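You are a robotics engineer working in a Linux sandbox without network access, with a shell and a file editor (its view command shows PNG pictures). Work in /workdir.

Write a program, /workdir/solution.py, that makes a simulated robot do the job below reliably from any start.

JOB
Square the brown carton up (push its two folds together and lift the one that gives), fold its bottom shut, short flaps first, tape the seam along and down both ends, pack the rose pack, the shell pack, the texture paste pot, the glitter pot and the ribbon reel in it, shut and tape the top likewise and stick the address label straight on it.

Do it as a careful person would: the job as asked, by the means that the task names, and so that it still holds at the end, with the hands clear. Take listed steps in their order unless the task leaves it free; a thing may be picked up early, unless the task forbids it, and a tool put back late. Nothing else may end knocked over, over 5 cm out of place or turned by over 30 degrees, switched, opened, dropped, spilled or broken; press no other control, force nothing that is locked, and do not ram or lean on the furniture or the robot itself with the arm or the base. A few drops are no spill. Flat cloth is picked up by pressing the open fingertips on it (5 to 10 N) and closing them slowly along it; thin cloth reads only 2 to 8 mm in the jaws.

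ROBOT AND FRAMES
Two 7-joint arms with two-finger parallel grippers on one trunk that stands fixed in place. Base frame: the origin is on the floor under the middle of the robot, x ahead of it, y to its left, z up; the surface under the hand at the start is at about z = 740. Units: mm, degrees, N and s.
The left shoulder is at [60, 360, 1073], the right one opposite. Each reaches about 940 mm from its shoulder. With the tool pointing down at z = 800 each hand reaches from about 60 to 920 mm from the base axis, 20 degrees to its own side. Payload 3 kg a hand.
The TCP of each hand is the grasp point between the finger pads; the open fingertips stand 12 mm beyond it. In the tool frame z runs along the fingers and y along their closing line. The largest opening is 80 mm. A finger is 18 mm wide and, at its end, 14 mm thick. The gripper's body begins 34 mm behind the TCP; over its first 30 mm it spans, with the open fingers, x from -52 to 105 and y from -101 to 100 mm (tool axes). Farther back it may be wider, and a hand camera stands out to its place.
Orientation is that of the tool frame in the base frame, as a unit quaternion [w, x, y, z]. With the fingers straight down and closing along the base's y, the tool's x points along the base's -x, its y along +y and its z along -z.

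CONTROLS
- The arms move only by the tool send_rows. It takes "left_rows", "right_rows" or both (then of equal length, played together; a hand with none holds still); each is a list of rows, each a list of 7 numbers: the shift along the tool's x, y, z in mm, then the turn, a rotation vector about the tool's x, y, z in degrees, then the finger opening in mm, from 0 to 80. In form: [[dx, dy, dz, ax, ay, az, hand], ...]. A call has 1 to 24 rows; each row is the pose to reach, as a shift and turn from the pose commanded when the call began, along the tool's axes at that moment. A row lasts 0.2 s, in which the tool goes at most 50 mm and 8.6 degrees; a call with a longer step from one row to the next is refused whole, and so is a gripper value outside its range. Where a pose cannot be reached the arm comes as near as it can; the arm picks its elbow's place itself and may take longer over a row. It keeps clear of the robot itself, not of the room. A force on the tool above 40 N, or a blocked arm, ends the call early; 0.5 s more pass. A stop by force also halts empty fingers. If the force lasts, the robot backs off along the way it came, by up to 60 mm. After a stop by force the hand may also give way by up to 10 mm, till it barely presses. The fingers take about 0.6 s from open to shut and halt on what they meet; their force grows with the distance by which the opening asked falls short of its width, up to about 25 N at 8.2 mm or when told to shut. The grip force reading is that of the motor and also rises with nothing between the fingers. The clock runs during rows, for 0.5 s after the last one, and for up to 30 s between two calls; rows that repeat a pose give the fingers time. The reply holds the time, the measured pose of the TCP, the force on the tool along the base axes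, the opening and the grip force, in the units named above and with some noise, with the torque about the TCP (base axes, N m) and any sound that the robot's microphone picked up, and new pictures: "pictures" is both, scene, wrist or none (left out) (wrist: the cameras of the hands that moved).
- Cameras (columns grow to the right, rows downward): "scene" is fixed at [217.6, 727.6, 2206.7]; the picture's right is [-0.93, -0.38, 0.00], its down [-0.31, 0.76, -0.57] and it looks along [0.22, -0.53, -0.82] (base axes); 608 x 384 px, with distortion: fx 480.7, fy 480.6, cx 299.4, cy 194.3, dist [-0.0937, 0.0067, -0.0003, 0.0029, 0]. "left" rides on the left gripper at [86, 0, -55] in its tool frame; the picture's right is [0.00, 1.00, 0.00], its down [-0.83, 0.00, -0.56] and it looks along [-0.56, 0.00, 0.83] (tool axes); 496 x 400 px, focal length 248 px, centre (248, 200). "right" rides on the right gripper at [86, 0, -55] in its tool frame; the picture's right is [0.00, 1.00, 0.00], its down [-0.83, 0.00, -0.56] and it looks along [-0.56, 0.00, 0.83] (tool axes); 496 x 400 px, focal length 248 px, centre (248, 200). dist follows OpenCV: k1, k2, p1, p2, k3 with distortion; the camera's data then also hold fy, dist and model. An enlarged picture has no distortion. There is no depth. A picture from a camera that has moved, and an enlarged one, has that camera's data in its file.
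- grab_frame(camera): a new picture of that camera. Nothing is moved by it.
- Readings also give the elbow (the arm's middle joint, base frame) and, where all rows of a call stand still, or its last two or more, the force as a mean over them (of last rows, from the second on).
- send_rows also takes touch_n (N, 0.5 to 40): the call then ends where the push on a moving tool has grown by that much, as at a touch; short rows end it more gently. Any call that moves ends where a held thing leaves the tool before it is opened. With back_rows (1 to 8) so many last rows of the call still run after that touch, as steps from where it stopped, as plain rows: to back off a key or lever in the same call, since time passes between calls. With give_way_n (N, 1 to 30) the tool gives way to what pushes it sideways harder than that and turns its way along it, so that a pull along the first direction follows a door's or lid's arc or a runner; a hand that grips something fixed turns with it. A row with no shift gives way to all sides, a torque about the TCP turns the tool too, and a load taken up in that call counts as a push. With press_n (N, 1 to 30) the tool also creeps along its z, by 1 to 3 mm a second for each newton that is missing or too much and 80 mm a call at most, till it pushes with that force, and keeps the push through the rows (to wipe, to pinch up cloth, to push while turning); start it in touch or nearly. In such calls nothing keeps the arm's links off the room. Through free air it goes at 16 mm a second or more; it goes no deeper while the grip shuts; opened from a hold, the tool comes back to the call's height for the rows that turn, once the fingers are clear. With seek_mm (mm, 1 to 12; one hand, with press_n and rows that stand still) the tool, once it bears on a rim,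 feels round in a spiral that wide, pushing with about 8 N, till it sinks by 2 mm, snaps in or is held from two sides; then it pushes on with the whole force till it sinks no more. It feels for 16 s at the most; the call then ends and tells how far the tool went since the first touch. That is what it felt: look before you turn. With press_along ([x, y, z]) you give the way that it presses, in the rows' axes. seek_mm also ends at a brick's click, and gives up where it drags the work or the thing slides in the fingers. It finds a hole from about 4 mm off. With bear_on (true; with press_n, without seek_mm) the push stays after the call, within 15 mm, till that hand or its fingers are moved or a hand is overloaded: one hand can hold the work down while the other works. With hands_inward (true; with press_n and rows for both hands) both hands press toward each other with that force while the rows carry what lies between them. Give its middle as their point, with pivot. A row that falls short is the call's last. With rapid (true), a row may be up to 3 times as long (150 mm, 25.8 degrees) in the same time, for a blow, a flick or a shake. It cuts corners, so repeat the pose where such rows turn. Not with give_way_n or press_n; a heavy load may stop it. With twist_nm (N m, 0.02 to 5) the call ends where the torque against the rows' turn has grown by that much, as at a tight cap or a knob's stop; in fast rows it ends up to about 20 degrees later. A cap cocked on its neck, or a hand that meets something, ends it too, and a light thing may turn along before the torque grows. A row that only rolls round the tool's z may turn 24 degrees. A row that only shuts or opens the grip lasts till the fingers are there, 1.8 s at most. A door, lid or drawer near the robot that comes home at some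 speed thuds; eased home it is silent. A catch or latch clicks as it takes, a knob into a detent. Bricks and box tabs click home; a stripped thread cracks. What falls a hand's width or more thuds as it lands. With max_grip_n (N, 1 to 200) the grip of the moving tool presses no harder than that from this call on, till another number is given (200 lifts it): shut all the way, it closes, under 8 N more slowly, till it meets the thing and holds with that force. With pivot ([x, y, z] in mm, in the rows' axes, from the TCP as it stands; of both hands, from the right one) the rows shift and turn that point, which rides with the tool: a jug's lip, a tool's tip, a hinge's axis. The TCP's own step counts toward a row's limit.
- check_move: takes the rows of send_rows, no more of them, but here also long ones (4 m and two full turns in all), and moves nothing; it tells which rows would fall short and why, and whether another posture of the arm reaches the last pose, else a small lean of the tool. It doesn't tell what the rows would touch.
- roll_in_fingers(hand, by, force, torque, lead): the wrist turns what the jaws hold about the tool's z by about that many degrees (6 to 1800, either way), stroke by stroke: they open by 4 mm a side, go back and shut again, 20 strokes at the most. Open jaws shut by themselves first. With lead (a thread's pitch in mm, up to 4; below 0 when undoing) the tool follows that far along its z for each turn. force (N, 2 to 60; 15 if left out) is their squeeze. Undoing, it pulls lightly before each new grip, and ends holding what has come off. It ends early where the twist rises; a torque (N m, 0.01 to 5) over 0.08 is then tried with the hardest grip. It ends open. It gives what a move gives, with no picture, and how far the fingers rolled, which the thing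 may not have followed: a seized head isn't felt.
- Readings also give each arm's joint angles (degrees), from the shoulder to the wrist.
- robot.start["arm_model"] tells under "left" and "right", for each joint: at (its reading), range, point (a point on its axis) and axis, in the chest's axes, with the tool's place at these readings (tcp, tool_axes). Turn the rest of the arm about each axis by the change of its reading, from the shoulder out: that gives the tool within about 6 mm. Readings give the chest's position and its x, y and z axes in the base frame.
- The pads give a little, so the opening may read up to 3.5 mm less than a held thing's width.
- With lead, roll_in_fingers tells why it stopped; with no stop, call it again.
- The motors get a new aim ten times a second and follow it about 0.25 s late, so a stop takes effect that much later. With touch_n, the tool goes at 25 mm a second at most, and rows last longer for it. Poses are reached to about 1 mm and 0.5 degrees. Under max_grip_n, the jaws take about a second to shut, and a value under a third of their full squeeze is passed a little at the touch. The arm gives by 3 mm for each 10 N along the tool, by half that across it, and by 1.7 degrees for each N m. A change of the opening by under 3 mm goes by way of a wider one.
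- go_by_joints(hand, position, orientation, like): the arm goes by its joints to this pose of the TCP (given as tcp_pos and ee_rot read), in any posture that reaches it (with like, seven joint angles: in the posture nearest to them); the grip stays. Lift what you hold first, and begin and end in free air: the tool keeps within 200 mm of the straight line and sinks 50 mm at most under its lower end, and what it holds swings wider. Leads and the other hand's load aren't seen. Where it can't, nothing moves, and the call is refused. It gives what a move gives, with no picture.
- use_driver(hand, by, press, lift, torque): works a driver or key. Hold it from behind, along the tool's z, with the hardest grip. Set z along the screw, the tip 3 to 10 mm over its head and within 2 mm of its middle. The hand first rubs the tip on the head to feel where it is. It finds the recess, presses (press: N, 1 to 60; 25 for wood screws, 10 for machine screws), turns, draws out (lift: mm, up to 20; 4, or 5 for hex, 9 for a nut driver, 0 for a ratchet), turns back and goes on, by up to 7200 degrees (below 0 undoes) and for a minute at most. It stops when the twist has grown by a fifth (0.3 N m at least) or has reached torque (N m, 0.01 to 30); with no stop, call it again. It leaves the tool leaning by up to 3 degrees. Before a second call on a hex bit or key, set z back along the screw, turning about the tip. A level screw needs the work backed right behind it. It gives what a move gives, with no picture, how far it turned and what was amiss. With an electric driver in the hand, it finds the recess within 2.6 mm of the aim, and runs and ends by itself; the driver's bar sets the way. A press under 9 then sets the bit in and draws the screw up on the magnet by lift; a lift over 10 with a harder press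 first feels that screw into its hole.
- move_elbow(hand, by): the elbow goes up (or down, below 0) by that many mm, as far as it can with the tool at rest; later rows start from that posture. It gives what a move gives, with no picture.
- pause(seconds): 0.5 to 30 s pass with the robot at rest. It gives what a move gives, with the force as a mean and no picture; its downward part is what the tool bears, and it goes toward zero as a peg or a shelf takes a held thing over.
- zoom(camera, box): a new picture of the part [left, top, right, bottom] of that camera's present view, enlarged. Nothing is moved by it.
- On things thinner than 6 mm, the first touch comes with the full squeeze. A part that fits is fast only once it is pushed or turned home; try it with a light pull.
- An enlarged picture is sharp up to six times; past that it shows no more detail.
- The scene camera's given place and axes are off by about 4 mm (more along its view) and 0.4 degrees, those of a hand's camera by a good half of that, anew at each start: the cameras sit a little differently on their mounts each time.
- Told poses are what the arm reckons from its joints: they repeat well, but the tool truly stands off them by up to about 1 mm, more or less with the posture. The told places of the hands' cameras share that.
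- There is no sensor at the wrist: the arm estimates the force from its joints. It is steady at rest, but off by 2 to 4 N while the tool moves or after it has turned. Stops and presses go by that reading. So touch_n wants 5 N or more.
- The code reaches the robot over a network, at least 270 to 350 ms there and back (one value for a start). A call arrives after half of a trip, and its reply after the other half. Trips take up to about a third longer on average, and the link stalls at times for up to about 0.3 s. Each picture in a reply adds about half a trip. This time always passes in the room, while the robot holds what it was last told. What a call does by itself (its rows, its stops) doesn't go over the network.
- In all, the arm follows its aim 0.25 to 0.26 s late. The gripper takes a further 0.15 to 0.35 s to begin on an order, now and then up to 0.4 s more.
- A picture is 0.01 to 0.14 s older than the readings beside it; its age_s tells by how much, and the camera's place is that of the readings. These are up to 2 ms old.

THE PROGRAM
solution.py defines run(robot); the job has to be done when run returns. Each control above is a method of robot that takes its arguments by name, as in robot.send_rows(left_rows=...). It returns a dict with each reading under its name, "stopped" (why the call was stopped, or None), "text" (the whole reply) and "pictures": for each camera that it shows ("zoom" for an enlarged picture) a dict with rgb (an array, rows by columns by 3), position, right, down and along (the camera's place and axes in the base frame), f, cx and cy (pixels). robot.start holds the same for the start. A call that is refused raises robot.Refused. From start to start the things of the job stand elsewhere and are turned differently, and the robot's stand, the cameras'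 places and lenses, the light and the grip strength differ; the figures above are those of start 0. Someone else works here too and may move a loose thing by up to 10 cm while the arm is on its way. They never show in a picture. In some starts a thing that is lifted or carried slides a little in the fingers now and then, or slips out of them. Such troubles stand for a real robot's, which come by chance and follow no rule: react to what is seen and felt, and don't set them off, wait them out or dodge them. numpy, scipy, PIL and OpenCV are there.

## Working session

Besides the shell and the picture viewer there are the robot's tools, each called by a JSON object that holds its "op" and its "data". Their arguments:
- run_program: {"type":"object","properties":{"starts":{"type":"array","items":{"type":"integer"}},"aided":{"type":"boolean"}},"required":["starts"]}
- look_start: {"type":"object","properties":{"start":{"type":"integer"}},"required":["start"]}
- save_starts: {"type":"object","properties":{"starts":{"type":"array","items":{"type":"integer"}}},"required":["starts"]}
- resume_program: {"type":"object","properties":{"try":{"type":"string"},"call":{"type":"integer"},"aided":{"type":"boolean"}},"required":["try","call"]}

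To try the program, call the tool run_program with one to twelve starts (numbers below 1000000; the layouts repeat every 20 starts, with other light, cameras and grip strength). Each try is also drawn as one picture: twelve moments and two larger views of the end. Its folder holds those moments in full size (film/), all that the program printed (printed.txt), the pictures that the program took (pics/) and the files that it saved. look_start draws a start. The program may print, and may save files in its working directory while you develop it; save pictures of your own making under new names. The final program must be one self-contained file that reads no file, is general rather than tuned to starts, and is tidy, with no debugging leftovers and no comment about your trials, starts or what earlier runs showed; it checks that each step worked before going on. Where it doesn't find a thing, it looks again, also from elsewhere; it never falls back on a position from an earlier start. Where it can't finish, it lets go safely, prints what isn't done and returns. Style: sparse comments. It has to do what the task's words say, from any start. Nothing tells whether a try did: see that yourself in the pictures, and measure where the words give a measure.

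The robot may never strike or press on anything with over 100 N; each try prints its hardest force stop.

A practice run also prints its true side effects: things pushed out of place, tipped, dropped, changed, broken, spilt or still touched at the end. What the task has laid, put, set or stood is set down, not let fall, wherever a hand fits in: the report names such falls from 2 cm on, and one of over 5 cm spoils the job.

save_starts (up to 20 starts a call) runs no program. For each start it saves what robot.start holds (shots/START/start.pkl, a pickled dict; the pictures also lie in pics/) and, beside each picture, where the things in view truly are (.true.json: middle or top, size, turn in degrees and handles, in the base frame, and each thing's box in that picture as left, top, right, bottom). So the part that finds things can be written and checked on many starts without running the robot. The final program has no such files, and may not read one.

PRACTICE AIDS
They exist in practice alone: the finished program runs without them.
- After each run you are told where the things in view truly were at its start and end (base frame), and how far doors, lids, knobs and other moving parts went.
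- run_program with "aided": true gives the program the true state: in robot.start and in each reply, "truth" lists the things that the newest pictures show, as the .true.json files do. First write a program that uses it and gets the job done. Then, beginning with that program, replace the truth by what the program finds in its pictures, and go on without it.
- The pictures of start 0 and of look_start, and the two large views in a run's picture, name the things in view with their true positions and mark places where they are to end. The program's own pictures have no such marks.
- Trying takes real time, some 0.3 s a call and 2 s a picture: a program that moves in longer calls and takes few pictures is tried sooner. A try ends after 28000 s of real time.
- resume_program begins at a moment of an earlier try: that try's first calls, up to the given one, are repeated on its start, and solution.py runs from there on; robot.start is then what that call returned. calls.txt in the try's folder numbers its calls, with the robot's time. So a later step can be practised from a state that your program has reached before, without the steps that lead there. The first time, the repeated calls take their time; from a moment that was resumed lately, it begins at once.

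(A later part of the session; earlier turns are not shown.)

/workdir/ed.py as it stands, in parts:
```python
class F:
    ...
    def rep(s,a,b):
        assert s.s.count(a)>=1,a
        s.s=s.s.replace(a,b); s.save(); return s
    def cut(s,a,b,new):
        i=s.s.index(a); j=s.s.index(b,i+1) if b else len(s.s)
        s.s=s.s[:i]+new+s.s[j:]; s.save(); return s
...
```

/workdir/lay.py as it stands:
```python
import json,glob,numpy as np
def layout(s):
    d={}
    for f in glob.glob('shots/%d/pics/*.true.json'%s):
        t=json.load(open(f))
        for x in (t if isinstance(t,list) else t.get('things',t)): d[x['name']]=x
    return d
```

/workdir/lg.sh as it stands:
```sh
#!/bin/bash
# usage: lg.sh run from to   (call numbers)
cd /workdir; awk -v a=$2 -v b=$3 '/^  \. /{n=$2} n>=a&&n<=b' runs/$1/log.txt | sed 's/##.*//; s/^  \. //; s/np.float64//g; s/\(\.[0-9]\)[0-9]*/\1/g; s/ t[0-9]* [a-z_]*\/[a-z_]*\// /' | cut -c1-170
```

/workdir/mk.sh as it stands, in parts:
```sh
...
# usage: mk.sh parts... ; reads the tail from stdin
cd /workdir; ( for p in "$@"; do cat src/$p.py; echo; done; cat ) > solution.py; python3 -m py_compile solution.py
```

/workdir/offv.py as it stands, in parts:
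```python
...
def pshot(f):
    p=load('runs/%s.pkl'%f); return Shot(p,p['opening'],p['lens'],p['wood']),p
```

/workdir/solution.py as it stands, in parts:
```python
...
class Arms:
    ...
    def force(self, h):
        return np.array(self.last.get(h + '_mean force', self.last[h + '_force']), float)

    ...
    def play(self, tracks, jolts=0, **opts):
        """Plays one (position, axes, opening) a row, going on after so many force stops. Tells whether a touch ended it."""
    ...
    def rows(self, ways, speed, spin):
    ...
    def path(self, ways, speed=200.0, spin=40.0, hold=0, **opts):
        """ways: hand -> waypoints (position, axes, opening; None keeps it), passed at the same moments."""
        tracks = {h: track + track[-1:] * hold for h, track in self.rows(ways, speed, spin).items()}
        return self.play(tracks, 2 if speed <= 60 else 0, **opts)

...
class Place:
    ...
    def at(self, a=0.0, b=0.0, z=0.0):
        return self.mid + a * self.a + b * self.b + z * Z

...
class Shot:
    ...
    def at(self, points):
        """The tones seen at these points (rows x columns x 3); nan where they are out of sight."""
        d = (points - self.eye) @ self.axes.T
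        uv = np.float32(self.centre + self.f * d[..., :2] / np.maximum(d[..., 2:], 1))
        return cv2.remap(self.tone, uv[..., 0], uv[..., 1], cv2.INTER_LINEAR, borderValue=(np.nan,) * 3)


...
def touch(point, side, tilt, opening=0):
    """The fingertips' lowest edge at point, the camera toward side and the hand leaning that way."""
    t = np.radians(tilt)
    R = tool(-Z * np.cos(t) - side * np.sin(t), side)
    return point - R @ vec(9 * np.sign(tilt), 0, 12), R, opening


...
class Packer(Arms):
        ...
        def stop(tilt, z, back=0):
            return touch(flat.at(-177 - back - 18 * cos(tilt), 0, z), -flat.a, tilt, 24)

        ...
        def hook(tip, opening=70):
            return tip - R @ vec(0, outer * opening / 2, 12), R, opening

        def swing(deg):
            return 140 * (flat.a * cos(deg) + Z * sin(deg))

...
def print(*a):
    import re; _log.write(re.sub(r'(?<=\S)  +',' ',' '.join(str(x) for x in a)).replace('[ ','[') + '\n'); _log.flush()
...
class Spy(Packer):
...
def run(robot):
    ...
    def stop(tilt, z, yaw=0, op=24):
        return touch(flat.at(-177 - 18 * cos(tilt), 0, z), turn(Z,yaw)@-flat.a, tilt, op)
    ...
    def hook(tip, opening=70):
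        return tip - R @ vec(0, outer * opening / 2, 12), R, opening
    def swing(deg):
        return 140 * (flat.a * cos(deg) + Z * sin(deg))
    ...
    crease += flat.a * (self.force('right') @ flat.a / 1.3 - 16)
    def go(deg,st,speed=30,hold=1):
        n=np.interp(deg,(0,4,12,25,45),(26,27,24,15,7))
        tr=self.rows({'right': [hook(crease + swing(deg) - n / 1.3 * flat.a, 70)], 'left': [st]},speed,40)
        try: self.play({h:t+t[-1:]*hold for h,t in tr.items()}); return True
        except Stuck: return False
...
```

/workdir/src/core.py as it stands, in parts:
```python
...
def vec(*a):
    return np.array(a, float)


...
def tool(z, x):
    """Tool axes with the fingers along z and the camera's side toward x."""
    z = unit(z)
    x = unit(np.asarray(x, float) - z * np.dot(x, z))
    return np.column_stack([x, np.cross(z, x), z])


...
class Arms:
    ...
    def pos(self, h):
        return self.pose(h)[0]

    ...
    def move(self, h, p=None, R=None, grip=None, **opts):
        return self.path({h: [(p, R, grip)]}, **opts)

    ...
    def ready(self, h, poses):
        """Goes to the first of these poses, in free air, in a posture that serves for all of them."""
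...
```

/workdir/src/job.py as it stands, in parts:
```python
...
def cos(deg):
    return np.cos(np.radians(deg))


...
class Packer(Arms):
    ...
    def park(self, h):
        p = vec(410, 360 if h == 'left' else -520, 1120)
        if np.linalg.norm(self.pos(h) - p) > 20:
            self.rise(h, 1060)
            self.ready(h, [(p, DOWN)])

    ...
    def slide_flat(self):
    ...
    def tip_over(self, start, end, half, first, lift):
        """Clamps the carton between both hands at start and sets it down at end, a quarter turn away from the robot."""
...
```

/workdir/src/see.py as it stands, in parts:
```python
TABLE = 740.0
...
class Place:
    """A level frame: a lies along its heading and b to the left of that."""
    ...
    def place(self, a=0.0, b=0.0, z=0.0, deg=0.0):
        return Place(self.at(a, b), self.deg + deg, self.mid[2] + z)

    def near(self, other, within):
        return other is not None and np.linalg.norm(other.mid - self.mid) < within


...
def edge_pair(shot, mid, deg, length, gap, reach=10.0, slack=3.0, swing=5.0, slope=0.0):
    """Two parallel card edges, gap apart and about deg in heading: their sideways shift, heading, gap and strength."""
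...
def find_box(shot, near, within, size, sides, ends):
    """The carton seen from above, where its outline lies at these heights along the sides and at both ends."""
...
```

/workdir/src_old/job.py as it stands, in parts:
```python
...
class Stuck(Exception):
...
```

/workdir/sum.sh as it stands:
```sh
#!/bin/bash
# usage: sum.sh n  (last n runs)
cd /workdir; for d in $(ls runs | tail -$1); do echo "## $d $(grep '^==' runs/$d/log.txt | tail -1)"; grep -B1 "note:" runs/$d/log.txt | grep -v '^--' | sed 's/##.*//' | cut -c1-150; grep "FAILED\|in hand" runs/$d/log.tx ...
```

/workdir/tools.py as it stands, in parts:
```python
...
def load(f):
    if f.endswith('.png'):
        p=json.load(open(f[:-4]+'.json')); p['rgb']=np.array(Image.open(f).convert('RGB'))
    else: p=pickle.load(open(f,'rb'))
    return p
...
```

{"op": "resume_program", "data": {"try": "074_start214", "call": 33, "aided": true}}

```text
start 214: the program ran to its end; ended at 179 s after 60 calls; force stops 1, the hardest at 40 N; side effects: ck carton is still touched; ck carton right is still touched; ck carton back is still touched; ck carton left is still touched; picture: runs/075_start214/film.png
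truly, at the start (base frame, mm): rose pack middle [505.0, 277.0, 761.0], turned 84.0 degrees; brown carton inside top [617.0, -85.0, 813.0], turned 170.0 degrees; shell pack middle [518.0, 396.0, 759.0], turned 84.0 degrees; texture paste pot middle [414.0, 266.0, 766.0], turned 84.0 degrees; glitter pot middle [422.0, 346.0, 765.0], turned 84.0 degrees; ribbon reel middle [430.0, 425.0, 759.0], turned 84.0 degrees; address label middle [600.0, 134.0, 815.0], turned -88.0 degrees; brown carton back wall middle [471.0, -104.0, 751.0], turned to 178.0 degrees (shut 90.0, open 0.0); brown carton back top flap middle [456.0, -189.0, 751.0], turned to 0.0 degrees (shut 90.0, open 0.0); brown carton back bottom flap middle [486.0, -19.0, 751.0], turned to 0.0 degrees (shut 90.0, open 0.0); brown carton left wall middle [638.0, -134.0, 748.0], turned to 2.0 degrees (shut 90.0, open 0.0); order board middle [467.0, 341.0, 743.0], turned 84.0 degrees; brown carton front top flap middle [594.0, -214.0, 742.0], turned to 0.0 degrees (shut 90.0, open 0.0); brown carton right bottom flap middle [456.0, -18.0, 744.0], turned to -0.0 degrees (shut 90.0, open 0.0); brown carton left top flap middle [624.0, -215.0, 748.0], turned to 0.0 degrees (shut 90.0, open 0.0); brown carton front bottom flap middle [624.0, -44.0, 742.0], turned to 0.0 degrees (shut 90.0, open 0.0)
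truly, at the end (base frame, mm): rose pack middle [505.0, 277.0, 761.0], turned 84.0 degrees; shell pack middle [518.0, 396.0, 759.0], turned 84.0 degrees; texture paste pot middle [414.0, 266.0, 766.0], turned 84.0 degrees; glitter pot middle [422.0, 346.0, 765.0], turned 84.0 degrees; ribbon reel middle [430.0, 425.0, 759.0], turned 84.0 degrees; address label middle [600.0, 134.0, 815.0], turned -88.0 degrees; brown carton back wall middle [493.0, -290.0, 784.0], turned to 164.2 degrees (shut 90.0, open 0.0); brown carton left wall middle [492.0, -122.0, 765.0], turned to 15.8 degrees (shut 90.0, open 0.0); brown carton right bottom flap middle [410.0, -323.0, 761.0], turned to -0.0 degrees (shut 90.0, open 0.0); brown carton right top flap middle [575.0, -322.0, 761.0], turned to -0.0 degrees (shut 90.0, open 0.0); brown carton back bottom flap middle [406.0, -290.0, 784.0], turned to 0.0 degrees (shut 90.0, open 0.0); brown carton back top flap middle [579.0, -289.0, 784.0], turned to 0.0 degrees (shut 90.0, open 0.0); brown carton left bottom flap middle [409.0, -122.0, 765.0], turned to 0.0 degrees (shut 90.0, open 0.0); brown carton left top flap middle [574.0, -121.0, 765.0], turned to 0.0 degrees (shut 90.0, open 0.0); brown carton front bottom flap middle [405.0, -155.0, 742.0], turned to 0.1 degrees (shut 90.0, open 0.0); teal tape gun middle [581.0, -512.0, 769.0], turned -3.0 degrees
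truly, parts that move: brown carton back wall turns from 90 (shut) to 0 (open) degrees: 178 at the start, 146 to 178 on the way, 164.2 at the end; brown carton back top flap turns from 90 (shut) to 0 (open) degrees: 0 at the start, 0 to 0 on the way, 0 at the end; brown carton back bottom flap turns from 90 (shut) to 0 (open) degrees: 0 at the start, 0 to 0 on the way, 0 at the end; brown carton left wall turns from 90 (shut) to 0 (open) degrees: 2 at the start, 2 to 34 on the way, 15.8 at the end; brown carton front top flap turns from 90 (shut) to 0 (open) degrees: 0 at the start, 0 to 0.1 on the way, 0 at the end; brown carton right bottom flap turns from 90 (shut) to 0 (open) degrees: -0 at the start, -0 to -0 on the way, -0 at the end; brown carton left top flap turns from 90 (shut) to 0 (open) degrees: 0 at the start, 0 to 0 on the way, 0 at the end; brown carton front bottom flap turns from 90 (shut) to 0 (open) degrees: 0 at the start, 0 to 0.1 on the way, 0.1 at the end
```

```bash
cd /workdir && ./lg.sh $(ls runs | tail -1) 7 200 | cut -c1-130
```

```text
7 t78 | r [492 -361 768] F[0 -20 -1] w72.2 
8 t80 go:1513 | l [489 -44 754] F[0 20 6] w23.8 | r [492 -358 769] F[0 -24 0] w72.8 
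9 t82 go:1513 | l [489 -44 754] F[-1 21 5] w23.8 | r [492 -358 779] F[0 -22 -1] w72.8 
10 t84 go:1513 | l [489 -44 754] F[0 19 5] w23.8 | r [491 -354 798] F[0 -19 2] w72.2 
slow
11 t85 go:1513 | l [489 -45 754] F[1 17 5] w23.8 | r [491 -353 807] F[-1 -15 1] w71.7 
16 p [488.7 -45. 753.6] F [1.0, 17.3, 4.8] M [0.2, 0.0, -0.0] w 23.8 0.2
12 t86 go:1513 | l [489 -45 754] F[1 17 4] w23.8 | r [492 -352 810] F[-1 -14 1] w71.7 
17 p [488.7 -45.2 753.6] F [1.1, 17.1, 4.5] M [0.2, 0.1, -0.0] w 23.8 0.3
13 t88 go:1513 | l [489 -46 754] F[1 17 4] w23.8 | r [491 -352 812] F[0 -13 0] w71.7 
18 p [488.7 -45.5 753.7] F [1.2, 17.0, 4.2] M [0.0, 0.1, -0.1] w 23.8 0.3
14 t89 go:1513 | l [489 -46 754] F[1 16 3] w23.8 | r [491 -352 814] F[0 -12 0] w71.7 
19 p [488.6 -45.9 753.7] F [1.2, 15.9, 3.4] M [0.1, 0.1, -0.0] w 23.8 0.3
15 t90 go:1513 | l [489 -46 754] F[1 15 3] w23.8 | r [491 -351 817] F[-1 -13 0] w71.7 
20 p [488.6 -46. 753.7] F [1.1, 14.9, 3.0] M [0.2, 0.2, -0.1] w 23.8 0.4
16 t91 go:1513 | l [488 -46 754] F[1 14 3] w23.8 | r [492 -350 819] F[0 -11 1] w71.4 
21 p [488.5 -46.4 753.5] F [0.7, 13.9, 3.1] M [0.3, 0.2, -0.0] w 23.8 0.1
17 t92 go:1513 | l [488 -47 754] F[0 13 3] w23.8 | r [491 -350 821] F[0 -11 1] w71.4 
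22 p [488.4 -46.9 753.5] F [0.5, 12.8, 2.8] M [0.3, 0.2, -0.0] w 23.8 0.5
18 t94 go:1513 | l [488 -47 754] F[0 12 3] w23.8 | r [491 -349 824] F[1 -10 0] w71.4 
23 p [488.4 -46.9 753.5] F [0.5, 12.3, 2.9] M [0.4, 0.2, -0.0] w 23.8 0.5
19 t95 go:1513 | l [488 -47 753] F[0 12 3] w23.8 | r [492 -349 825] F[0 -10 0] w71.1 
24 p [488.2 -47.3 753.3] F [-0.1, 11.5, 3.0] M [0.3, 0.1, -0.0] w 23.8 0.3
20 t96 go:1513 | l [488 -48 753] F[0 11 2] w23.8 | r [492 -348 828] F[0 -9 0] w71.1 
25 p [488.1 -47.6 753.3] F [0.0, 10.9, 2.5] M [0.1, 0.1, 0.1] w 23.8 0.2
21 t98 go:1513 | l [488 -48 754] F[0 10 2] w23.8 | r [491 -347 830] F[1 -10 0] w71.1 
26 p [488.1 -48. 753.7] F [-0.2, 10.4, 2.1] M [0.2, 0.1, 0.0] w 23.8 1.0
22 t99 go:1513 | l [488 -48 754] F[0 10 2] w23.8 | r [491 -346 832] F[1 -8 0] w71.1 
27 p [488.1 -48. 753.7] F [0.1, 9.9, 2.1] M [0.2, 0.1, 0.0] w 23.8 0.3
23 t100 go:1513 | l [488 -48 754] F[0 10 2] w23.8 | r [491 -346 834] F[0 -9 0] w71.1 
28 p [488.1 -48.4 753.7] F [0.0, 9.6, 2.0] M [0.1, 0.1, -0.0] w 23.8 0.5
24 t101 go:1513 | l [488 -48 754] F[0 10 2] w23.8 | r [491 -344 837] F[0 -9 0] w71.1 
29 p [488.1 -48.5 753.7] F [-0.5, 9.5, 2.5] M [0.2, 0.0, 0.0] w 23.8 0.7
25 t104 go:1513 | l [488 -46 754] F[-1 16 4] w23.8 | r [492 -356 800] F[1 -22 4] w72.5 
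VAR base
26 t105 go:1513 | l [488 -46 754] F[-1 16 4] w23.8 | r [492 -356 800] F[1 -22 5] w72.5 
27 t108 go:1513 | l [488 -49 754] F[0 10 2] w23.8 | r [491 -343 838] F[-1 -8 -1] w70.8 
28 t110 go:1513 | l [488 -46 754] F[0 16 5] w23.8 | r [492 -356 800] F[0 -22 5] w72.5 
29 t112 go:1513 | l [488 -49 754] F[2 9 3] w23.8 | r [491 -343 838] F[1 -9 -1] w70.8 
30 t115 go:1513 | l [488 -46 754] F[0 16 5] w23.8 | r [492 -356 800] F[0 -20 6] w72.5 
VAR up
31 t116 go:1513 | l [488 -46 754] F[1 16 2] w23.8 | r [492 -356 800] F[0 -19 6] w72.5 
32 t118 go:1513 | l [488 -49 754] F[0 8 0] w23.8 | r [491 -343 838] F[1 -9 2] w70.8 
33 t121 go:1513 | l [489 -46 754] F[0 16 3] w23.8 | r [492 -356 800] F[0 -20 6] w72.5 
34 t123 go:1513 | l [488 -49 754] F[0 8 1] w23.8 | r [491 -343 838] F[0 -8 1] w71.1 
35 t126 go:1513 | l [488 -46 754] F[0 16 2] w23.8 | r [492 -356 800] F[2 -20 6] w72.5 
VAR fast
36 t127 go:1513 | l [488 -46 754] F[-1 16 4] w23.8 | r [492 -356 800] F[2 -20 6] w72.5 
37 t129 go:1513 | l [488 -49 754] F[0 10 2] w23.8 | r [491 -343 839] F[1 -10 1] w71.1 
38 t130 go:1513 | l [489 -46 754] F[-1 15 4] w23.8 | r [492 -356 800] F[1 -21 5] w72.5 
39 t132 go:1513 | l [488 -48 754] F[0 2 0] w23.8 | r [492 -346 834] F[-1 -2 0] w70.3 
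   note: stopped in row 4 (left hand): the force on the tool passed its limit at 40 N (the readings are from after the stop); the 
40 t133 go:1513 | l [490 -44 754] F[-1 20 6] w23.8 | r [491 -355 800] F[1 -22 4] w72.5 
VAR yaw
41 t135 go:1513 | l [489 -44 754] F[-3 24 8] w23.8 | r [491 -355 799] F[1 -22 4] w72.5 
42 t137 go:1513 | l [490 -47 754] F[0 12 3] w23.8 | r [491 -343 839] F[0 -11 3] w71.1 
43 t140 go:1513 | l [490 -45 754] F[-1 19 5] w23.8 | r [492 -356 800] F[1 -25 6] w72.8 
44 t143 go:1513 | l [490 -47 754] F[-1 12 2] w23.8 | r [491 -343 839] F[1 -12 2] w71.1 
45 t145 go:1513 | l [490 -45 754] F[-2 18 5] w23.8 | r [492 -356 800] F[2 -27 7] w73.1 
VAR tilt2
46 t146 go:1513 | l [490 -46 754] F[1 21 8] w23.5 | r [491 -355 800] F[2 -24 6] w72.8 
47 t149 go:1513 | l [490 -49 754] F[0 13 5] w23.5 | r [490 -342 839] F[1 -10 3] w71.1 
48 t151 go:1513 | l [490 -46 754] F[-1 21 8] w23.8 | r [491 -355 799] F[0 -27 5] w73.1 
49 t154 go:1513 | l [490 -49 754] F[0 13 3] w23.8 | r [490 -342 838] F[0 -9 2] w71.1 
50 t156 go:1513 | l [490 -47 754] F[-1 18 7] w23.8 | r [491 -356 800] F[0 -26 6] w72.8 
VAR tilt16
51 t158 go:1513 | l [490 -43 754] F[0 20 4] w23.8 | r [491 -354 799] F[0 -23 4] w72.5 
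52 t160 go:1513 | l [489 -47 754] F[0 12 3] w23.8 | r [491 -342 838] F[1 -11 0] w71.1 
53 t163 go:1513 | l [490 -43 754] F[0 20 4] w23.8 | r [491 -355 799] F[1 -22 5] w72.5 
54 t165 go:1513 | l [488 -47 755] F[0 10 2] w23.8 | r [490 -342 839] F[0 -8 1] w71.1 
55 t168 go:1513 | l [490 -43 754] F[0 19 4] w23.8 | r [491 -354 799] F[0 -24 7] w72.8 
VAR base
56 t169 go:1513 | l [489 -44 754] F[-2 20 6] w23.8 | r [491 -354 799] F[0 -24 6] w72.5 
57 t171 go:1513 | l [489 -48 754] F[0 12 4] w23.8 | r [491 -342 838] F[-1 -10 1] w71.1 
58 t174 go:1513 | l [489 -45 754] F[-2 18 6] w23.8 | r [491 -355 800] F[0 -24 7] w72.8 
59 t176 go:1513 | l [489 -48 754] F[-1 11 3] w23.8 | r [490 -342 838] F[0 -8 0] w71.1 
60 t179 go:1513 | l [489 -45 754] F[-2 18 4] w23.8 | r [491 -355 799] F[1 -24 6] w72.8 
```

```bash
cd /workdir && python3 - <<'E'
s=open('solution.py').read()
a=s.index("    def go(deg,st,speed=30")
s=s[:a]+'''    def go(deg,st,op=70,extra=0,speed=30,hold=1):
        n=np.interp(deg,(0,4,12,25,45),(26,27,24,15,7))+extra
        tr=self.rows({'right': [hook(crease + swing(deg) - n / 1.3 * flat.a, op)], 'left': [st]},speed,40)
        try: self.play({h:t+t[-1:]*hold for h,t in tr.items()}); return True
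        except Stuck: return False
    for d in (0,4,12): go(d,stop(8,floor))
    for tag,st,op,ex in (('const',stop(8,floor),70,0),('open',stop(8,floor),62,0),('push',stop(8,floor),70,6),('open up',stop(8,floor+1.5),62,0),('open tilt16',stop(16,floor),62,0),('open tilt2',stop(2,floor),62,0),('open',stop(8,floor),62,0),('const',stop(8,floor),70,0)):
        go(10,st); r=[]
        for k in range(5):
            r.append(go(25,st,op,ex)); f=A.force('left')[1]; go(10,st)
        print('VAR',tag,r,f)
'''
open('solution.py','w').write(s)
E
```

```text
(no output)
```

{"op": "resume_program", "data": {"try": "074_start214", "call": 33}}

```text
start 214: the program ran to its end; ended at 275 s after 98 calls; force stops 3, the hardest at 40 N; side effects: ck carton back is still touched; picture: runs/076_start214/film.png
truly, at the start (base frame, mm): rose pack middle [505.0, 277.0, 761.0], turned 84.0 degrees; brown carton inside top [617.0, -85.0, 813.0], turned 170.0 degrees; shell pack middle [518.0, 396.0, 759.0], turned 84.0 degrees; texture paste pot middle [414.0, 266.0, 766.0], turned 84.0 degrees; glitter pot middle [422.0, 346.0, 765.0], turned 84.0 degrees; ribbon reel middle [430.0, 425.0, 759.0], turned 84.0 degrees; address label middle [600.0, 134.0, 815.0], turned -88.0 degrees; brown carton back wall middle [471.0, -104.0, 751.0], turned to 178.0 degrees (shut 90.0, open 0.0); brown carton back top flap middle [456.0, -189.0, 751.0], turned to 0.0 degrees (shut 90.0, open 0.0); brown carton back bottom flap middle [486.0, -19.0, 751.0], turned to 0.0 degrees (shut 90.0, open 0.0); brown carton left wall middle [638.0, -134.0, 748.0], turned to 2.0 degrees (shut 90.0, open 0.0); order board middle [467.0, 341.0, 743.0], turned 84.0 degrees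; brown carton front top flap middle [594.0, -214.0, 742.0], turned to 0.0 degrees (shut 90.0, open 0.0); brown carton right bottom flap middle [456.0, -18.0, 744.0], turned to -0.0 degrees (shut 90.0, open 0.0); brown carton left top flap middle [624.0, -215.0, 748.0], turned to 0.0 degrees (shut 90.0, open 0.0); brown carton front bottom flap middle [624.0, -44.0, 742.0], turned to 0.0 degrees (shut 90.0, open 0.0)
truly, at the end (base frame, mm): brown carton middle [492.0, -166.0, 742.0], turned -89.0 degrees; rose pack middle [505.0, 277.0, 761.0], turned 84.0 degrees; shell pack middle [518.0, 396.0, 759.0], turned 84.0 degrees; texture paste pot middle [414.0, 266.0, 766.0], turned 84.0 degrees; glitter pot middle [422.0, 346.0, 765.0], turned 84.0 degrees; ribbon reel middle [430.0, 425.0, 759.0], turned 84.0 degrees; address label middle [600.0, 134.0, 815.0], turned -88.0 degrees; brown carton back wall middle [493.0, -305.0, 767.0], turned to 171.4 degrees (shut 90.0, open 0.0); brown carton left wall middle [491.0, -135.0, 756.0], turned to 8.6 degrees (shut 90.0, open 0.0); brown carton back bottom flap middle [407.0, -306.0, 767.0], turned to 0.0 degrees (shut 90.0, open 0.0); brown carton back top flap middle [579.0, -304.0, 767.0], turned to 0.0 degrees (shut 90.0, open 0.0); brown carton left bottom flap middle [409.0, -136.0, 756.0], turned to 0.0 degrees (shut 90.0, open 0.0); brown carton left top flap middle [574.0, -134.0, 756.0], turned to 0.0 degrees (shut 90.0, open 0.0); brown carton front bottom flap middle [405.0, -167.0, 742.0], turned to 0.1 degrees (shut 90.0, open 0.0); brown carton front top flap middle [578.0, -166.0, 742.0], turned to 0.1 degrees (shut 90.0, open 0.0); teal tape gun middle [581.0, -512.0, 769.0], turned -3.0 degrees
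truly, parts that move: brown carton back wall turns from 90 (shut) to 0 (open) degrees: 178 at the start, 151.8 to 178 on the way, 171.4 at the end; brown carton back top flap turns from 90 (shut) to 0 (open) degrees: 0 at the start, 0 to 0 on the way, 0 at the end; brown carton back bottom flap turns from 90 (shut) to 0 (open) degrees: 0 at the start, 0 to 0 on the way, 0 at the end; brown carton left wall turns from 90 (shut) to 0 (open) degrees: 2 at the start, 2 to 28.2 on the way, 8.6 at the end; brown carton front top flap turns from 90 (shut) to 0 (open) degrees: 0 at the start, 0 to 0.1 on the way, 0.1 at the end; brown carton right bottom flap turns from 90 (shut) to 0 (open) degrees: -0 at the start, -0 to -0 on the way, -0 at the end; brown carton left top flap turns from 90 (shut) to 0 (open) degrees: 0 at the start, 0 to 0 on the way, 0 at the end; brown carton front bottom flap turns from 90 (shut) to 0 (open) degrees: 0 at the start, 0 to 0.1 on the way, 0.1 at the end
```

```bash
cd /workdir && grep VAR runs/$(ls runs | tail -1)/log.txt; ./sum.sh 1 | grep -v note | cut -c1-130
```

```text
VAR const [True, True, True, True, True] 12.2
VAR open [True, False, True, False, False] 1.9
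VAR push [True, True, True, True, True] 0.5
VAR open up [True, True, True, True, True] -1.3
VAR open tilt16 [True, True, True, True, True] -0.7
VAR open tilt2 [True, True, True, True, True] -1.5
VAR open [True, True, True, True, True] -0.6
VAR const [True, True, True, True, True] -1.7
## 076_start214 
  . 25 t115 go:1513 | l [488 -45 754] F[2 3 0] w23.8 | r [490 -353 822] F[0 -3 1] w62.7 
  . 29 t124 go:1513 | l [489 -46 754] F[0 4 2] w23.8 | r [492 -353 827] F[1 -4 -2] w62.2 
  . 31 t130 go:1513 | l [490 -45 754] F[-1 2 4] w23.8 | r [491 -355 820] F[0 -4 -2] w62.4 
```

```bash
cd /workdir && python3 - <<'E'
s=open('solution.py').read()
a=s.index("    for tag,st,op,ex in")
s=s[:a]+'''    def st2(tilt,z):
        return touch(flat.at(-177, 0, z), -flat.a, tilt, 24)
    def rehook(st):
        self.path({'right':[hook(crease+swing(20)+14*flat.a),hook(crease+swing(0)+14*flat.a)],'left':[st,st]},speed=60)
        for d in (0,4): go(d,st)
    for tag,st,op,ex in (('open tilt-4',st2(-4,floor),62,0),('open tilt2',stop(2,floor),62,0),('open tilt16',stop(16,floor),62,0),('open up',stop(8,floor+1.5),62,0),('push',stop(8,floor),70,6),('const',stop(8,floor),70,0),('open',stop(8,floor),62,0)):
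        go(10,st); r=[]
        for k in range(6):
            ok=go(25,st,op,ex); r.append((ok,round(A.force('left')[1])))
            if not ok: rehook(st)
            go(10,st)
        print('VAR',tag,r)
'''
open('solution.py','w').write(s)
E
```

```text
(no output)
```

{"op": "resume_program", "data": {"try": "074_start214", "call": 33}}

```text
start 214: the program ran to its end; ended at 311 s after 116 calls; force stops 6, the hardest at 40 N; side effects: ck carton is still touched; ck carton right is still touched; ck carton back is still touched; ck carton left is still touched; picture: runs/077_start214/film.png
truly, at the start (base frame, mm): rose pack middle [505.0, 277.0, 761.0], turned 84.0 degrees; brown carton inside top [617.0, -85.0, 813.0], turned 170.0 degrees; shell pack middle [518.0, 396.0, 759.0], turned 84.0 degrees; texture paste pot middle [414.0, 266.0, 766.0], turned 84.0 degrees; glitter pot middle [422.0, 346.0, 765.0], turned 84.0 degrees; ribbon reel middle [430.0, 425.0, 759.0], turned 84.0 degrees; address label middle [600.0, 134.0, 815.0], turned -88.0 degrees; brown carton back wall middle [471.0, -104.0, 751.0], turned to 178.0 degrees (shut 90.0, open 0.0); brown carton back top flap middle [456.0, -189.0, 751.0], turned to 0.0 degrees (shut 90.0, open 0.0); brown carton back bottom flap middle [486.0, -19.0, 751.0], turned to 0.0 degrees (shut 90.0, open 0.0); brown carton left wall middle [638.0, -134.0, 748.0], turned to 2.0 degrees (shut 90.0, open 0.0); order board middle [467.0, 341.0, 743.0], turned 84.0 degrees; brown carton front top flap middle [594.0, -214.0, 742.0], turned to 0.0 degrees (shut 90.0, open 0.0); brown carton right bottom flap middle [456.0, -18.0, 744.0], turned to -0.0 degrees (shut 90.0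, open 0.0); brown carton left top flap middle [624.0, -215.0, 748.0], turned to 0.0 degrees (shut 90.0, open 0.0); brown carton front bottom flap middle [624.0, -44.0, 742.0], turned to 0.0 degrees (shut 90.0, open 0.0)
truly, at the end (base frame, mm): brown carton middle [495.0, -158.0, 742.0], turned -89.0 degrees; rose pack middle [505.0, 277.0, 761.0], turned 84.0 degrees; shell pack middle [518.0, 396.0, 759.0], turned 84.0 degrees; texture paste pot middle [414.0, 266.0, 766.0], turned 84.0 degrees; glitter pot middle [422.0, 346.0, 765.0], turned 84.0 degrees; ribbon reel middle [430.0, 425.0, 759.0], turned 84.0 degrees; address label middle [600.0, 134.0, 815.0], turned -88.0 degrees; brown carton back wall middle [497.0, -290.0, 790.0], turned to 161.7 degrees (shut 90.0, open 0.0); brown carton left wall middle [494.0, -124.0, 767.0], turned to 18.3 degrees (shut 90.0, open 0.0); brown carton right top flap middle [580.0, -323.0, 764.0], turned to -0.1 degrees (shut 90.0, open 0.0); brown carton back bottom flap middle [410.0, -292.0, 790.0], turned to 0.0 degrees (shut 90.0, open 0.0); brown carton left bottom flap middle [412.0, -125.0, 767.0], turned to 0.0 degrees (shut 90.0, open 0.0); brown carton back top flap middle [583.0, -289.0, 790.0], turned to 0.0 degrees (shut 90.0, open 0.0); brown carton left top flap middle [577.0, -122.0, 767.0], turned to 0.0 degrees (shut 90.0, open 0.0); brown carton front bottom flap middle [408.0, -159.0, 742.0], turned to 0.5 degrees (shut 90.0, open 0.0); brown carton front top flap middle [581.0, -156.0, 742.0], turned to 0.6 degrees (shut 90.0, open 0.0)
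truly, parts that move: brown carton back wall turns from 90 (shut) to 0 (open) degrees: 178 at the start, 146 to 178 on the way, 161.7 at the end; brown carton back top flap turns from 90 (shut) to 0 (open) degrees: 0 at the start, 0 to 0 on the way, 0 at the end; brown carton back bottom flap turns from 90 (shut) to 0 (open) degrees: 0 at the start, 0 to 0 on the way, 0 at the end; brown carton left wall turns from 90 (shut) to 0 (open) degrees: 2 at the start, 2 to 34 on the way, 18.3 at the end; brown carton front top flap turns from 90 (shut) to 0 (open) degrees: 0 at the start, 0 to 0.6 on the way, 0.6 at the end; brown carton right bottom flap turns from 90 (shut) to 0 (open) degrees: -0 at the start, -0 to -0 on the way, -0 at the end; brown carton left top flap turns from 90 (shut) to 0 (open) degrees: 0 at the start, 0 to 0 on the way, 0 at the end; brown carton front bottom flap turns from 90 (shut) to 0 (open) degrees: 0 at the start, 0 to 0.6 on the way, 0.5 at the end
```

```bash
cd /workdir && grep VAR runs/$(ls runs | tail -1)/log.txt; ./sum.sh 1 | grep -v note | cut -c1-130
```

```text
VAR open tilt-4 [(True, 13), (True, 12), (True, 12), (True, 13), (True, 13), (True, 12)]
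VAR open tilt2 [(True, 12), (True, 12), (True, 11), (True, 12), (True, 12), (True, 11)]
VAR open tilt16 [(False, 3), (True, 10), (True, 12), (True, 11), (False, 3), (False, 1)]
VAR open up [(True, 8), (True, 9), (True, 8), (True, 8), (True, 7), (True, 9)]
VAR push [(True, 14), (True, 15), (True, 12), (True, 14), (True, 14), (False, 2)]
VAR const [(True, 12), (True, 12), (True, 11), (True, 10), (True, 10), (True, 10)]
VAR open [(False, 4), (True, 10), (True, 12), (True, 12), (True, 11), (True, 13)]
## 077_start214 
  . 38 t144 go:1513 | l [489 -46 754] F[1 3 2] w23.8 | r [491 -355 825] F[0 -1 -2] w62.2 
  . 46 t161 go:1513 | l [488 -48 754] F[1 3 0] w23.8 | r [492 -352 818] F[0 -4 -1] w70.3 
  . 49 t167 go:1513 | l [489 -47 755] F[0 3 2] w23.8 | r [492 -353 826] F[0 -3 -2] w62.7 
  . 54 t177 go:1513 | l [489 -45 754] F[1 1 1] w23.8 | r [492 -354 818] F[1 -4 -1] w61.9 
  . 83 t240 go:1513 | l [490 -47 754] F[0 2 0] w23.8 | r [491 -346 828] F[0 -3 -1] w70.3 
  . 102 t280 go:1513 | l [489 -47 754] F[0 4 2] w23.8 | r [491 -353 820] F[1 -3 0] w62.4 
```

```bash
cd /workdir && for r in 074_start212 074_start229 074_start213; do grep "square:" runs/$r/log.txt | sed 's/##.*//; s/^  \. //' | tail -11 | cut -c1-130; echo; done; grep -A8 "25 t49" runs/074_start211/log.txt | sed 's/.*##//' 
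```

```text
34 t65 square:805 | l [533 -89 755] F[-2 21 4] w23.9 | r [532 -399 798] F[2 -19 3] w73.3 
35 t67 square:805 | l [532 -92 755] F[-2 16 3] w23.9 | r [532 -396 827] F[1 -11 2] w64.0 
36 t69 square:805 | l [531 -96 755] F[-2 8 0] w23.9 | r [531 -377 864] F[0 -4 1] w50.4 
37 t72 square:805 | l [530 -95 758] F[-1 4 -3] w23.9 | r [531 -350 887] F[0 -3 0] w39.8 
38 t74 square:805 | l [531 -94 760] F[-3 4 0] w23.9 | r [531 -317 900] F[1 -4 0] w40.0 
39 t76 square:807 | r [531 -316 898] F[-1 -3 1] w39.8 
40 t77 square:809 | r [532 -313 898] F[-3 -6 12] w40.0 
41 t80 square:810 | l [532 17 894] F[-1 0 0] w23.9 
42 t85 square:811 | r [532 -188 861] F[0 -4 7] w39.8 
43 t88 square:811 | r [532 -185 861] F[0 -6 13] w39.8 
44 t93 square:813 | r [532 -308 958] F[0 0 0] w39.5 

34 t61 square:805 | l [530 -11 754] F[-2 20 3] w23.6 | r [536 -321 798] F[0 -19 3] w73.5 
35 t63 square:805 | l [529 -15 754] F[-2 13 2] w23.6 | r [536 -318 827] F[-2 -13 5] w63.8 
36 t66 square:805 | l [529 -18 754] F[0 5 -1] w23.6 | r [535 -300 865] F[0 -4 1] w50.5 
37 t68 square:805 | l [528 -18 757] F[0 2 -3] w23.7 | r [534 -272 888] F[0 -2 -1] w40.8 
38 t70 square:805 | l [529 -16 759] F[0 3 -1] w23.6 | r [533 -239 901] F[-2 -4 0] w41.1 
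39 t72 square:807 | r [533 -238 897] F[1 -2 0] w40.9 
40 t73 square:809 | r [533 -236 898] F[-2 -5 12] w41.1 
41 t76 square:810 | l [526 94 894] F[1 0 -2] w23.6 
42 t81 square:811 | r [530 -110 861] F[1 -5 8] w40.6 
43 t84 square:811 | r [530 -107 861] F[1 -6 14] w40.8 
44 t89 square:813 | r [533 -231 959] F[3 0 1] w40.5 

26 t48 square:805 | l [544 -63 753] F[0 21 3] w24.2 | r [538 -376 798] F[-3 -18 2] w72.2 
27 t50 square:805 | l [543 -67 753] F[0 13 2] w24.2 | r [537 -373 826] F[-1 -8 2] w63.0 
28 t53 square:805 | l [542 -70 754] F[0 4 0] w24.2 | r [537 -354 865] F[-2 -6 0] w50.6 
29 t55 square:805 | l [542 -70 757] F[0 2 -2] w24.2 | r [538 -327 888] F[-1 -4 1] w39.8 
30 t57 square:805 | l [542 -68 758] F[0 3 0] w24.2 | r [538 -293 901] F[-2 -4 2] w39.8 
31 t59 square:807 | r [539 -293 897] F[1 -2 0] w39.8 
32 t60 square:809 | r [539 -290 897] F[-2 -6 10] w39.8 
33 t63 square:810 | l [544 42 894] F[0 0 0] w24.2 
34 t69 square:811 | r [541 -166 861] F[0 -2 8] w39.8 
35 t72 square:811 | r [542 -162 861] F[-1 -4 14] w39.7 
36 t76 square:813 | r [538 -285 958] F[1 1 -2] w39.5 

 l[35 45 8 104 0 26 -50]210 r[-3 24 -2 137 33 22 -35]252
 l[35 45 8 104 0 26 -49]210 r[-2 21 -3 138 31 25 -33]270
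 l[35 45 8 104 0 26 -49]211 r[-2 17 -4 139 28 27 -31]290
   note: stopped in row 5 (left hand): the force on the tool passed its limit at 40 N (the readings are from after the stop); the commanded pose is now the measured one
 l[35 46 8 103 0 26 -49]210 r[-1 16 -4 139 27 28 -29]299
 l[35 46 8 103 0 26 -49]210 r[1 10 -4 140 24 32 -24]335
 l[23 47 20 108 5 15 -59]195 r[3 7 -3 141 22 34 -19]357
 l[14 49 29 111 7 9 -66]186 r[5 5 -2 141 22 35 -15]369
 r[5 5 -2 141 21 35 -14]366
```

```bash
cd /workdir && cat offv.py | head -30; cat ed.py; sed -n 80,122p src/dbg.py
```

```text
from tools import *
from lay import layout
import time
for f in ('core','kin','see'): exec(open('src/%s.py'%f).read())
np.set_printoptions(precision=1,suppress=True,linewidth=200)
def offs(s):
    st=pickle.load(open('shots/%d/start.pkl'%s,'rb'))
    return [lens_offset([st['pictures'][h],load('sv/%s_%d.pkl'%(k,s))]) for h,k in zip(HANDS,('a0','a1'))]
def shots(s,w=1):
    o=offs(s); return [Shot(load('sv/%s_%d.pkl'%(k,s)),80,w*(o[i] if o[i] is not None else 0*X)) for k,i in (('a0',0),('a1',1),('b0',0))]
def u8(a,lo,hi): return np.uint8(np.clip((np.nan_to_num(a)-lo)/(hi-lo),0,1)*255)
def sheet(ims,c,name='w/a.png'):
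    ims=list(ims); ims+=[ims[0]*0]*(-len(ims)%c)
    Image.fromarray(np.vstack([np.hstack(ims[i:i+c]) for i in range(0,len(ims),c)])).save(name)
def pshot(f):
    p=load('runs/%s.pkl'%f); return Shot(p,p['opening'],p['lens'],p['wood']),p
class F:
    def __init__(s,n): s.n='/workdir/src/%s.py'%n; s.s=open(s.n).read()
    def rep(s,a,b):
        assert s.s.count(a)>=1,a
        s.s=s.s.replace(a,b); s.save(); return s
    def cut(s,a,b,new):
        i=s.s.index(a); j=s.s.index(b,i+1) if b else len(s.s)
        s.s=s.s[:i]+new+s.s[j:]; s.save(); return s
    def add(s,new): s.s+=new; s.save(); return s
    def save(s): open(s.n,'w').write(s.s)
        for e,s in (('bottom',1),('top',-1)):
            x=T(rep,'%s %s flap'%(k,e))
            if x: M.append(mid[k]+Z*s*(50.7 if k in('front','back') else 46.7));W.append(x['pivot'])
    M=np.array(M);W=np.array(W,float)
    R=Rot.align_vectors(W-W.mean(0),M-M.mean(0))[0].as_matrix()
    return W.mean(0)-R@M.mean(0),R,np.degrees(th)
def state(A,name=None,size=350,cams=()):
    r=zoomat(A,'scene',A.focus,size,name) if name else A.robot.grab_frame(camera='scene')
    r=dict(r); r['truth']=list(r['truth'])
    for cam in cams:
        have={x['name'] for x in r['truth']}
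        r['truth']+=[x for x in A.robot.grab_frame(camera=cam)['truth'] if x['name'] not in have]
    s=' '.join('%s=%.0f'%(''.join(w[0] if w!='back' else 'k' for w in x['name'].split()[2:-1]),x['now']) for x in sorted(r['truth'],key=lambda x:x['name'][::-1]) if 'flap' in x['name'] and abs(x['now'])>1.5)
    if wall(r) is None: print('    unseen',s); return None
    c,R,th=carton_truth(r)
    print('    carton',c,'az %.1f'%np.degrees(np.arctan2(R[1,0],R[0,0])),'bottom dir',(R[:,2]*100).round(),'th %.0f'%th,s)
    A.focus=c; A.rep=r
    return c,R,th
def begin(robot,focus,grip=None):
    A=Arms(robot); A.focus=vec(*focus)
    if 'scene' in robot.start.get('pictures',{}): A.scene0=robot.start['pictures']['scene']
    else: A.scene0=robot.grab_frame(camera='scene')['pictures']['scene']
    if grip: A.grip.update(grip)
    return A
ARM0={'arm_model': {'left': {'at': [15.12, -3.96, 6.65, 133.88, 0.49, 50.02, 21.48], 'range': [[-164.0, 164.0], [-99.0, 99.0], [-164.0, 164.0], [6.0, 174.0], [-164.0, 164.0], [-33.0, 179.0], [-209.0, 119.0]], 'point': [[60.0, 360.0, 0.0], [60.0, 360.0, 0.0], [38.9, 365.7, 315.2], [115.4, 335.1, 320.9], [438.5, 207.8, 137.6], [438.5, 207.8, 137.6], [520.6, 175.7, 30.7]], 'axis': [[0.0, 0.0, -1.0], [0.2609, 0.9654, 0.0], [0.0666, -0.018, -0.9976], [0.3706, 0.9287, 0.008], [-0.7139, 0.2794, 0.642], [0.3655, 0.9308, 0.0014], [-0.0012, -0.0011, 1.0]], 'slides': [False, False, False, False, False, False, False], 'tcp': [520.7, 175.8, -69.3], 'tool_axes': [[-1.0, -0.0007, -0.0012], [-0.0007, 1.0, 0.0011], [0.0012, 0.0011, -1.0]]}, 'right': {'at': [-0.96, -22.02, 0.01, 143.01, 0.01, 59.07, -0.92], 'range': [[-164.0, 164.0], [-99.0, 99.0], [-164.0, 164.0], [6.0, 174.0], [-164.0, 164.0], [-33.0, 179.0], [-209.0, 119.0]], 'point': [[60.0, -360.0, 0.0], [60.0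, -360.0, 0.0], [-58.5, -358.0, 292.9], [18.0, -359.3, 323.9], [389.6, -365.5, 196.9], [389.6, -365.5, 196.9], [477.5, -366.9, 89.8]], 'axis': [[0.0, 0.0, 1.0], [0.0167, 0.9999, 0.0], [-0.3749, 0.0063, 0.927], [0.0166, 0.9999, 0.0], [0.8572, -0.0143, -0.5148], [0.0167, 0.9999, 0.0001], [-0.0009, 0.0002, -1.0]], 'slides': [False, False, False, False, False, False, False], 'tcp': [477.4, -366.9, -10.2], 'tool_axes': [[-1.0, 0.0007, 0.0009], [0.0007, 1.0, 0.0002], [-0.0009, 0.0002, -1.0]]}}, 'chest axes': [[1.0, 0.0, 0.0], [0.0, 1.0, 0.0], [0.0, 0.0, 1.0]], 'chest position': [0.0, -0.1, 1073.0]}
def frame(A,**k):
    c,R,th=state(A,**k)
    a=unit(R[:,0]*vec(1,1,0)); return c,a,np.cross(Z,a)
def gunpose(c,a,s,z,g,side=0):
    b=np.cross(Z,a); g=np.radians(g)
    u=-Z*np.cos(g)-a*np.sin(g); v=a*np.cos(g)-Z*np.sin(g)
    return c+a*s+Z*z+b*side-179.5*u+32.5*v,tool(b,-u),0
def peek(A,tag=''):
    r=A.robot.grab_frame(camera='scene')
    if not r.get('truth'): return
    r=dict(r); r['truth']=list(r['truth'])
    if wall(r) is None: r=A.robot.grab_frame(camera='right')
    tell(r,tag)
def tell(r,tag='',box=None):
    if not r.get('truth') or wall(r) is None: return
    s=' '.join('%s=%.0f'%(''.join(w[0] if w!='back' else 'k' for w in x['name'].split()[2:-1]),x['now']) for x in sorted(r['truth'],key=lambda x:x['name'][::-1]) if 'flap' in x['name'] and abs(x['now'])>1.5)
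    c,R,th=carton_truth(r); az=np.degrees(np.arctan2(R[1,0],R[0,0]))
    print('    ',tag,'true',c.round(),'az %.0f'%az,'up %.2f'%R[2,2],'th %.0f'%th,s.replace('kb=90 lb=90 rb=90 fb=90','B'),'' if box is None else 'ERR %s %.1f skew %.1f'%((box.mid-c)[:2],wrap(box.deg-az,180),box.skew))
```

```bash
cd /workdir && python3 - <<'E'
from ed import F
F('see').rep("skew, width, fallen = 0.0, 0.0, False","skew, fit, fallen = 0.0, 0.0, False").rep("shift, lean, width, one = edge_pair","shift, lean, _, one = edge_pair").rep("shift, deg, _, _ = edge_pair(shot, mid, lean - 90, 122,","shift, deg, _, other = edge_pair(shot, mid, lean - 90, 122,").rep("box.skew, box.width = deg + 90 - lean, width","box.skew, box.fit = deg + 90 - lean, score + one + other")
F('spy').rep("'w%.0f'%r.width","'f%.2f'%r.fit")
E
python3 - <<'E'
from offv import *
import glob
sin=lambda d:np.sin(np.radians(d)); cos=lambda d:np.cos(np.radians(d))
fs=[]
for f in sorted(glob.glob('runs/07[4]_*/p0[5-9].pkl')+glob.glob('runs/068_*/p0[5-9].pkl')):
    p=load(f)
    if 'square' in p['by'] or '211' in f and p['step']=='stand': fs.append(f[5:-4])
for f in fs:
    s,p=pshot(f); n=p['near']; near=Place(n['mid'],n['deg'],TABLE); t0=time.time()
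    th=[x['now'] for x in p['truth'] if x['name'].endswith('back wall')]
    out=[]
    for deg in (5,15,25,35,45,60,90):
        length, top = 202 + 140 * cos(deg), 7 + 140 * sin(deg)
        box=find_box(s,near,130,(length,243,4),top,(top if deg==90 else 7,top))
        out.append('%d:%s'%(deg,'%.2f/%.0f'%(box.fit,box.place(-length/2).mid[1]) if box else '-'))
    fw=[x['centre'][1]+102 for x in p['truth'] if x['name'] in('brown carton','brown carton front top flap','brown carton front bottom flap')]
    print(f[4:],round(180-th[0]),np.mean(fw).round() if fw else '',' '.join(out),'%.1f'%(time.time()-t0))
E
```

```text
start203/p07 86 -219.0 5:- 15:0.82/-163 25:- 35:- 45:- 60:- 90:2.38/-228 1.4
start204/p06 86  5:- 15:- 25:- 35:- 45:- 60:- 90:2.96/-100 1.3
start205/p07 87 -99.0 5:- 15:- 25:- 35:- 45:- 60:- 90:2.85/-109 1.4
start207/p06 87 -80.0 5:- 15:- 25:- 35:- 45:- 60:- 90:2.77/-89 1.4
start208/p06 87 -110.0 5:- 15:- 25:- 35:- 45:- 60:- 90:2.52/-119 1.4
start211/p06 36 -72.0 5:- 15:- 25:- 35:1.96/-72 45:1.87/-76 60:0.93/-98 90:- 1.3
start211/p07 36 -72.0 5:- 15:- 25:- 35:1.92/-72 45:1.73/-75 60:1.06/-104 90:- 1.4
start211/p08 36 -72.0 5:- 15:1.56/-71 25:1.95/-71 35:1.94/-71 45:1.75/-76 60:1.12/-75 90:0.93/-116 1.4
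start211/p09 23 -45.0 5:1.55/-50 15:1.82/-49 25:1.75/-48 35:1.51/-48 45:1.15/-47 60:1.02/-77 90:- 1.4
start212/p07 86  5:- 15:- 25:- 35:- 45:- 60:- 90:2.63/-106 1.4
start213/p06 87  5:- 15:0.97/-20 25:- 35:- 45:- 60:- 90:2.71/-82 1.5
start228/p06 87 -147.0 5:- 15:- 25:- 35:- 45:- 60:- 90:2.78/-157 1.0
start229/p07 86 -19.0 5:- 15:- 25:- 35:- 45:- 60:- 90:3.09/-31 1.1
```

```bash
cd /workdir && python3 - <<'E'
from ed import F
F('see').rep('''def find_gun(shot):''','''def find_sleeve(shot, near):
    """By how many degrees the lying carton has opened, and the middle of its outline."""
    found = []
    for deg in (5, 15, 25, 35, 45, 60, 90):
        top = 7 + 140 * sin(deg)
        box = find_box(shot, near, 150, (202 + 140 * cos(deg), 243, 4), top, (top if deg == 90 else 7, top))
        if box and box.fit > 1.4:
            found.append((box.fit, deg, box))
    return max(found)[1:] if found else None


def find_gun(shot):''')
F('job').cut("    def square(self):","    def tip_over(",'''    def pry(self, flat, first):
        """Pushes the folds together, lifts the right one and bends the carton so far over that it springs back square."""
        def stop(tilt, z, back=0):
            return touch(flat.at(-177 - back - 18 * cos(tilt), 0, z), -flat.a, tilt, 24)

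        def swing(deg):
            return 140 * (flat.a * cos(deg) + Z * sin(deg))

        def hook(deg, a, z=0):
            opening = np.interp(deg, (48, 77), (70, 40))
            return flat.at(20 + a, 0, 7.7 + z) + swing(deg) - R @ vec(0, np.sign(R[:, 1] @ flat.a) * opening / 2, 12), R, opening

        R = tool(-Z * cos(12) - flat.a * sin(12), -flat.b)
        degs = [first] + [deg for deg in (4, 12, 28, 45, 62, 77) if deg > first]
        squeezes, tilts = np.interp(degs, (4, 12, 25, 45, 77), (20.5, 18.5, 11.5, 5.5, 3)), np.interp(degs, (28, 72), (2, 26))
        tilt = 2 + 0.45 * first
        self.ready('right', [hook(first, 22, 100), hook(first, 22), hook(130, 0)])
        self.ready('left', [stop(tilt, 110 + first), stop(tilt, 0), stop(26, 0)])
        self.path({'left': [stop(tilt, 60), stop(tilt, 10)], 'right': [hook(first, 22, 50), hook(first, 22)]}, speed=100)
        self.move('left', *stop(tilt, -6), touch_n=7, speed=12)
        floor = self.pos('left')[2] - stop(tilt, 0)[0][2] + 0.6
        self.move('left', *stop(tilt, floor))
        for deg, squeeze, tilt in zip(degs, squeezes, tilts):
            self.path({'right': [hook(deg, -squeeze)], 'left': [stop(tilt, floor + 2 * (deg > 45))]}, speed=25, hold=1)
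            if deg == 0 and self.force('right') @ flat.a < 10:
                raise Missed
        if not self.move('right', self.aim['right'][0] - swing(77) / 7, touch_n=12, speed=12):
            raise Missed
        hub = self.pos('right') - swing(77)
        self.move('right', hub + swing(78) * 0.945, hold=1)
        self.path({'left': [stop(26, 80, 5), stop(26, 140, 110)]}, speed=120)
        self.path({'right': [(hub + swing(deg) * np.interp(deg, (92, 134), (0.945, 0.975)),) for deg in range(88, 138, 7)]},
                  speed=35, hold=8)
        self.path({'right': [(hub + swing(deg) + Z * 2,) for deg in (130, 120, 110, 100, 90)]}, speed=60)

    def square(self):
        for _ in range(5):
            flat = self.box
            with suppress(Stuck):
                self.pry(flat, max(flat.opened - 12, 0))
            self.move('right', self.aim['right'][0] + 25 * flat.a + 60 * Z)
            self.park('left')
            self.see_sleeve()
            if self.box.opened == 90:
                return
            if not flat.near(self.box, 45):
                self.slide_flat()
        raise Stuck('the carton does not square up')

''')
E
grep -n "self.box" src/job.py | sed -n 1,16p
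```

```text
124:        self.box = find_flat(shots[1]) or self.search('flat carton', find_flat, -280)
126:        self.bench = Bench(shots, find_front(Shot(pics['right'][1], 80, self.lens['right'])), self.box)
143:            flat = find_flat(self.peer('right', self.box.at(z=height) + dx * X), self.box.mid, within)
145:                self.box = flat
152:            self.view = self.peer(h, self.box.at(z=sides + height))
153:            box = find_box(self.view, self.box, within, size, sides, ends or (sides, sides))
155:                moved, self.box = np.linalg.norm(box.mid - self.box.mid), box
231:            flat = self.box
237:            if self.box.opened == 90:
239:            if not flat.near(self.box, 45):
272:        box = self.box
273:        self.box = Place((max(box.mid[0], self.bench.front + 95), box.mid[1]), box.deg, TABLE)
274:        self.tip_over(box.place(-4, -20, 98.5, 90), self.box.place(0, 25, ON_FLAPS + 20, 90), 103.5, -30, 190)
284:                self.box = Place(box.mid, goal.deg - by, TABLE)
285:                self.box.skew = box.skew
298:            self.box = goal
```

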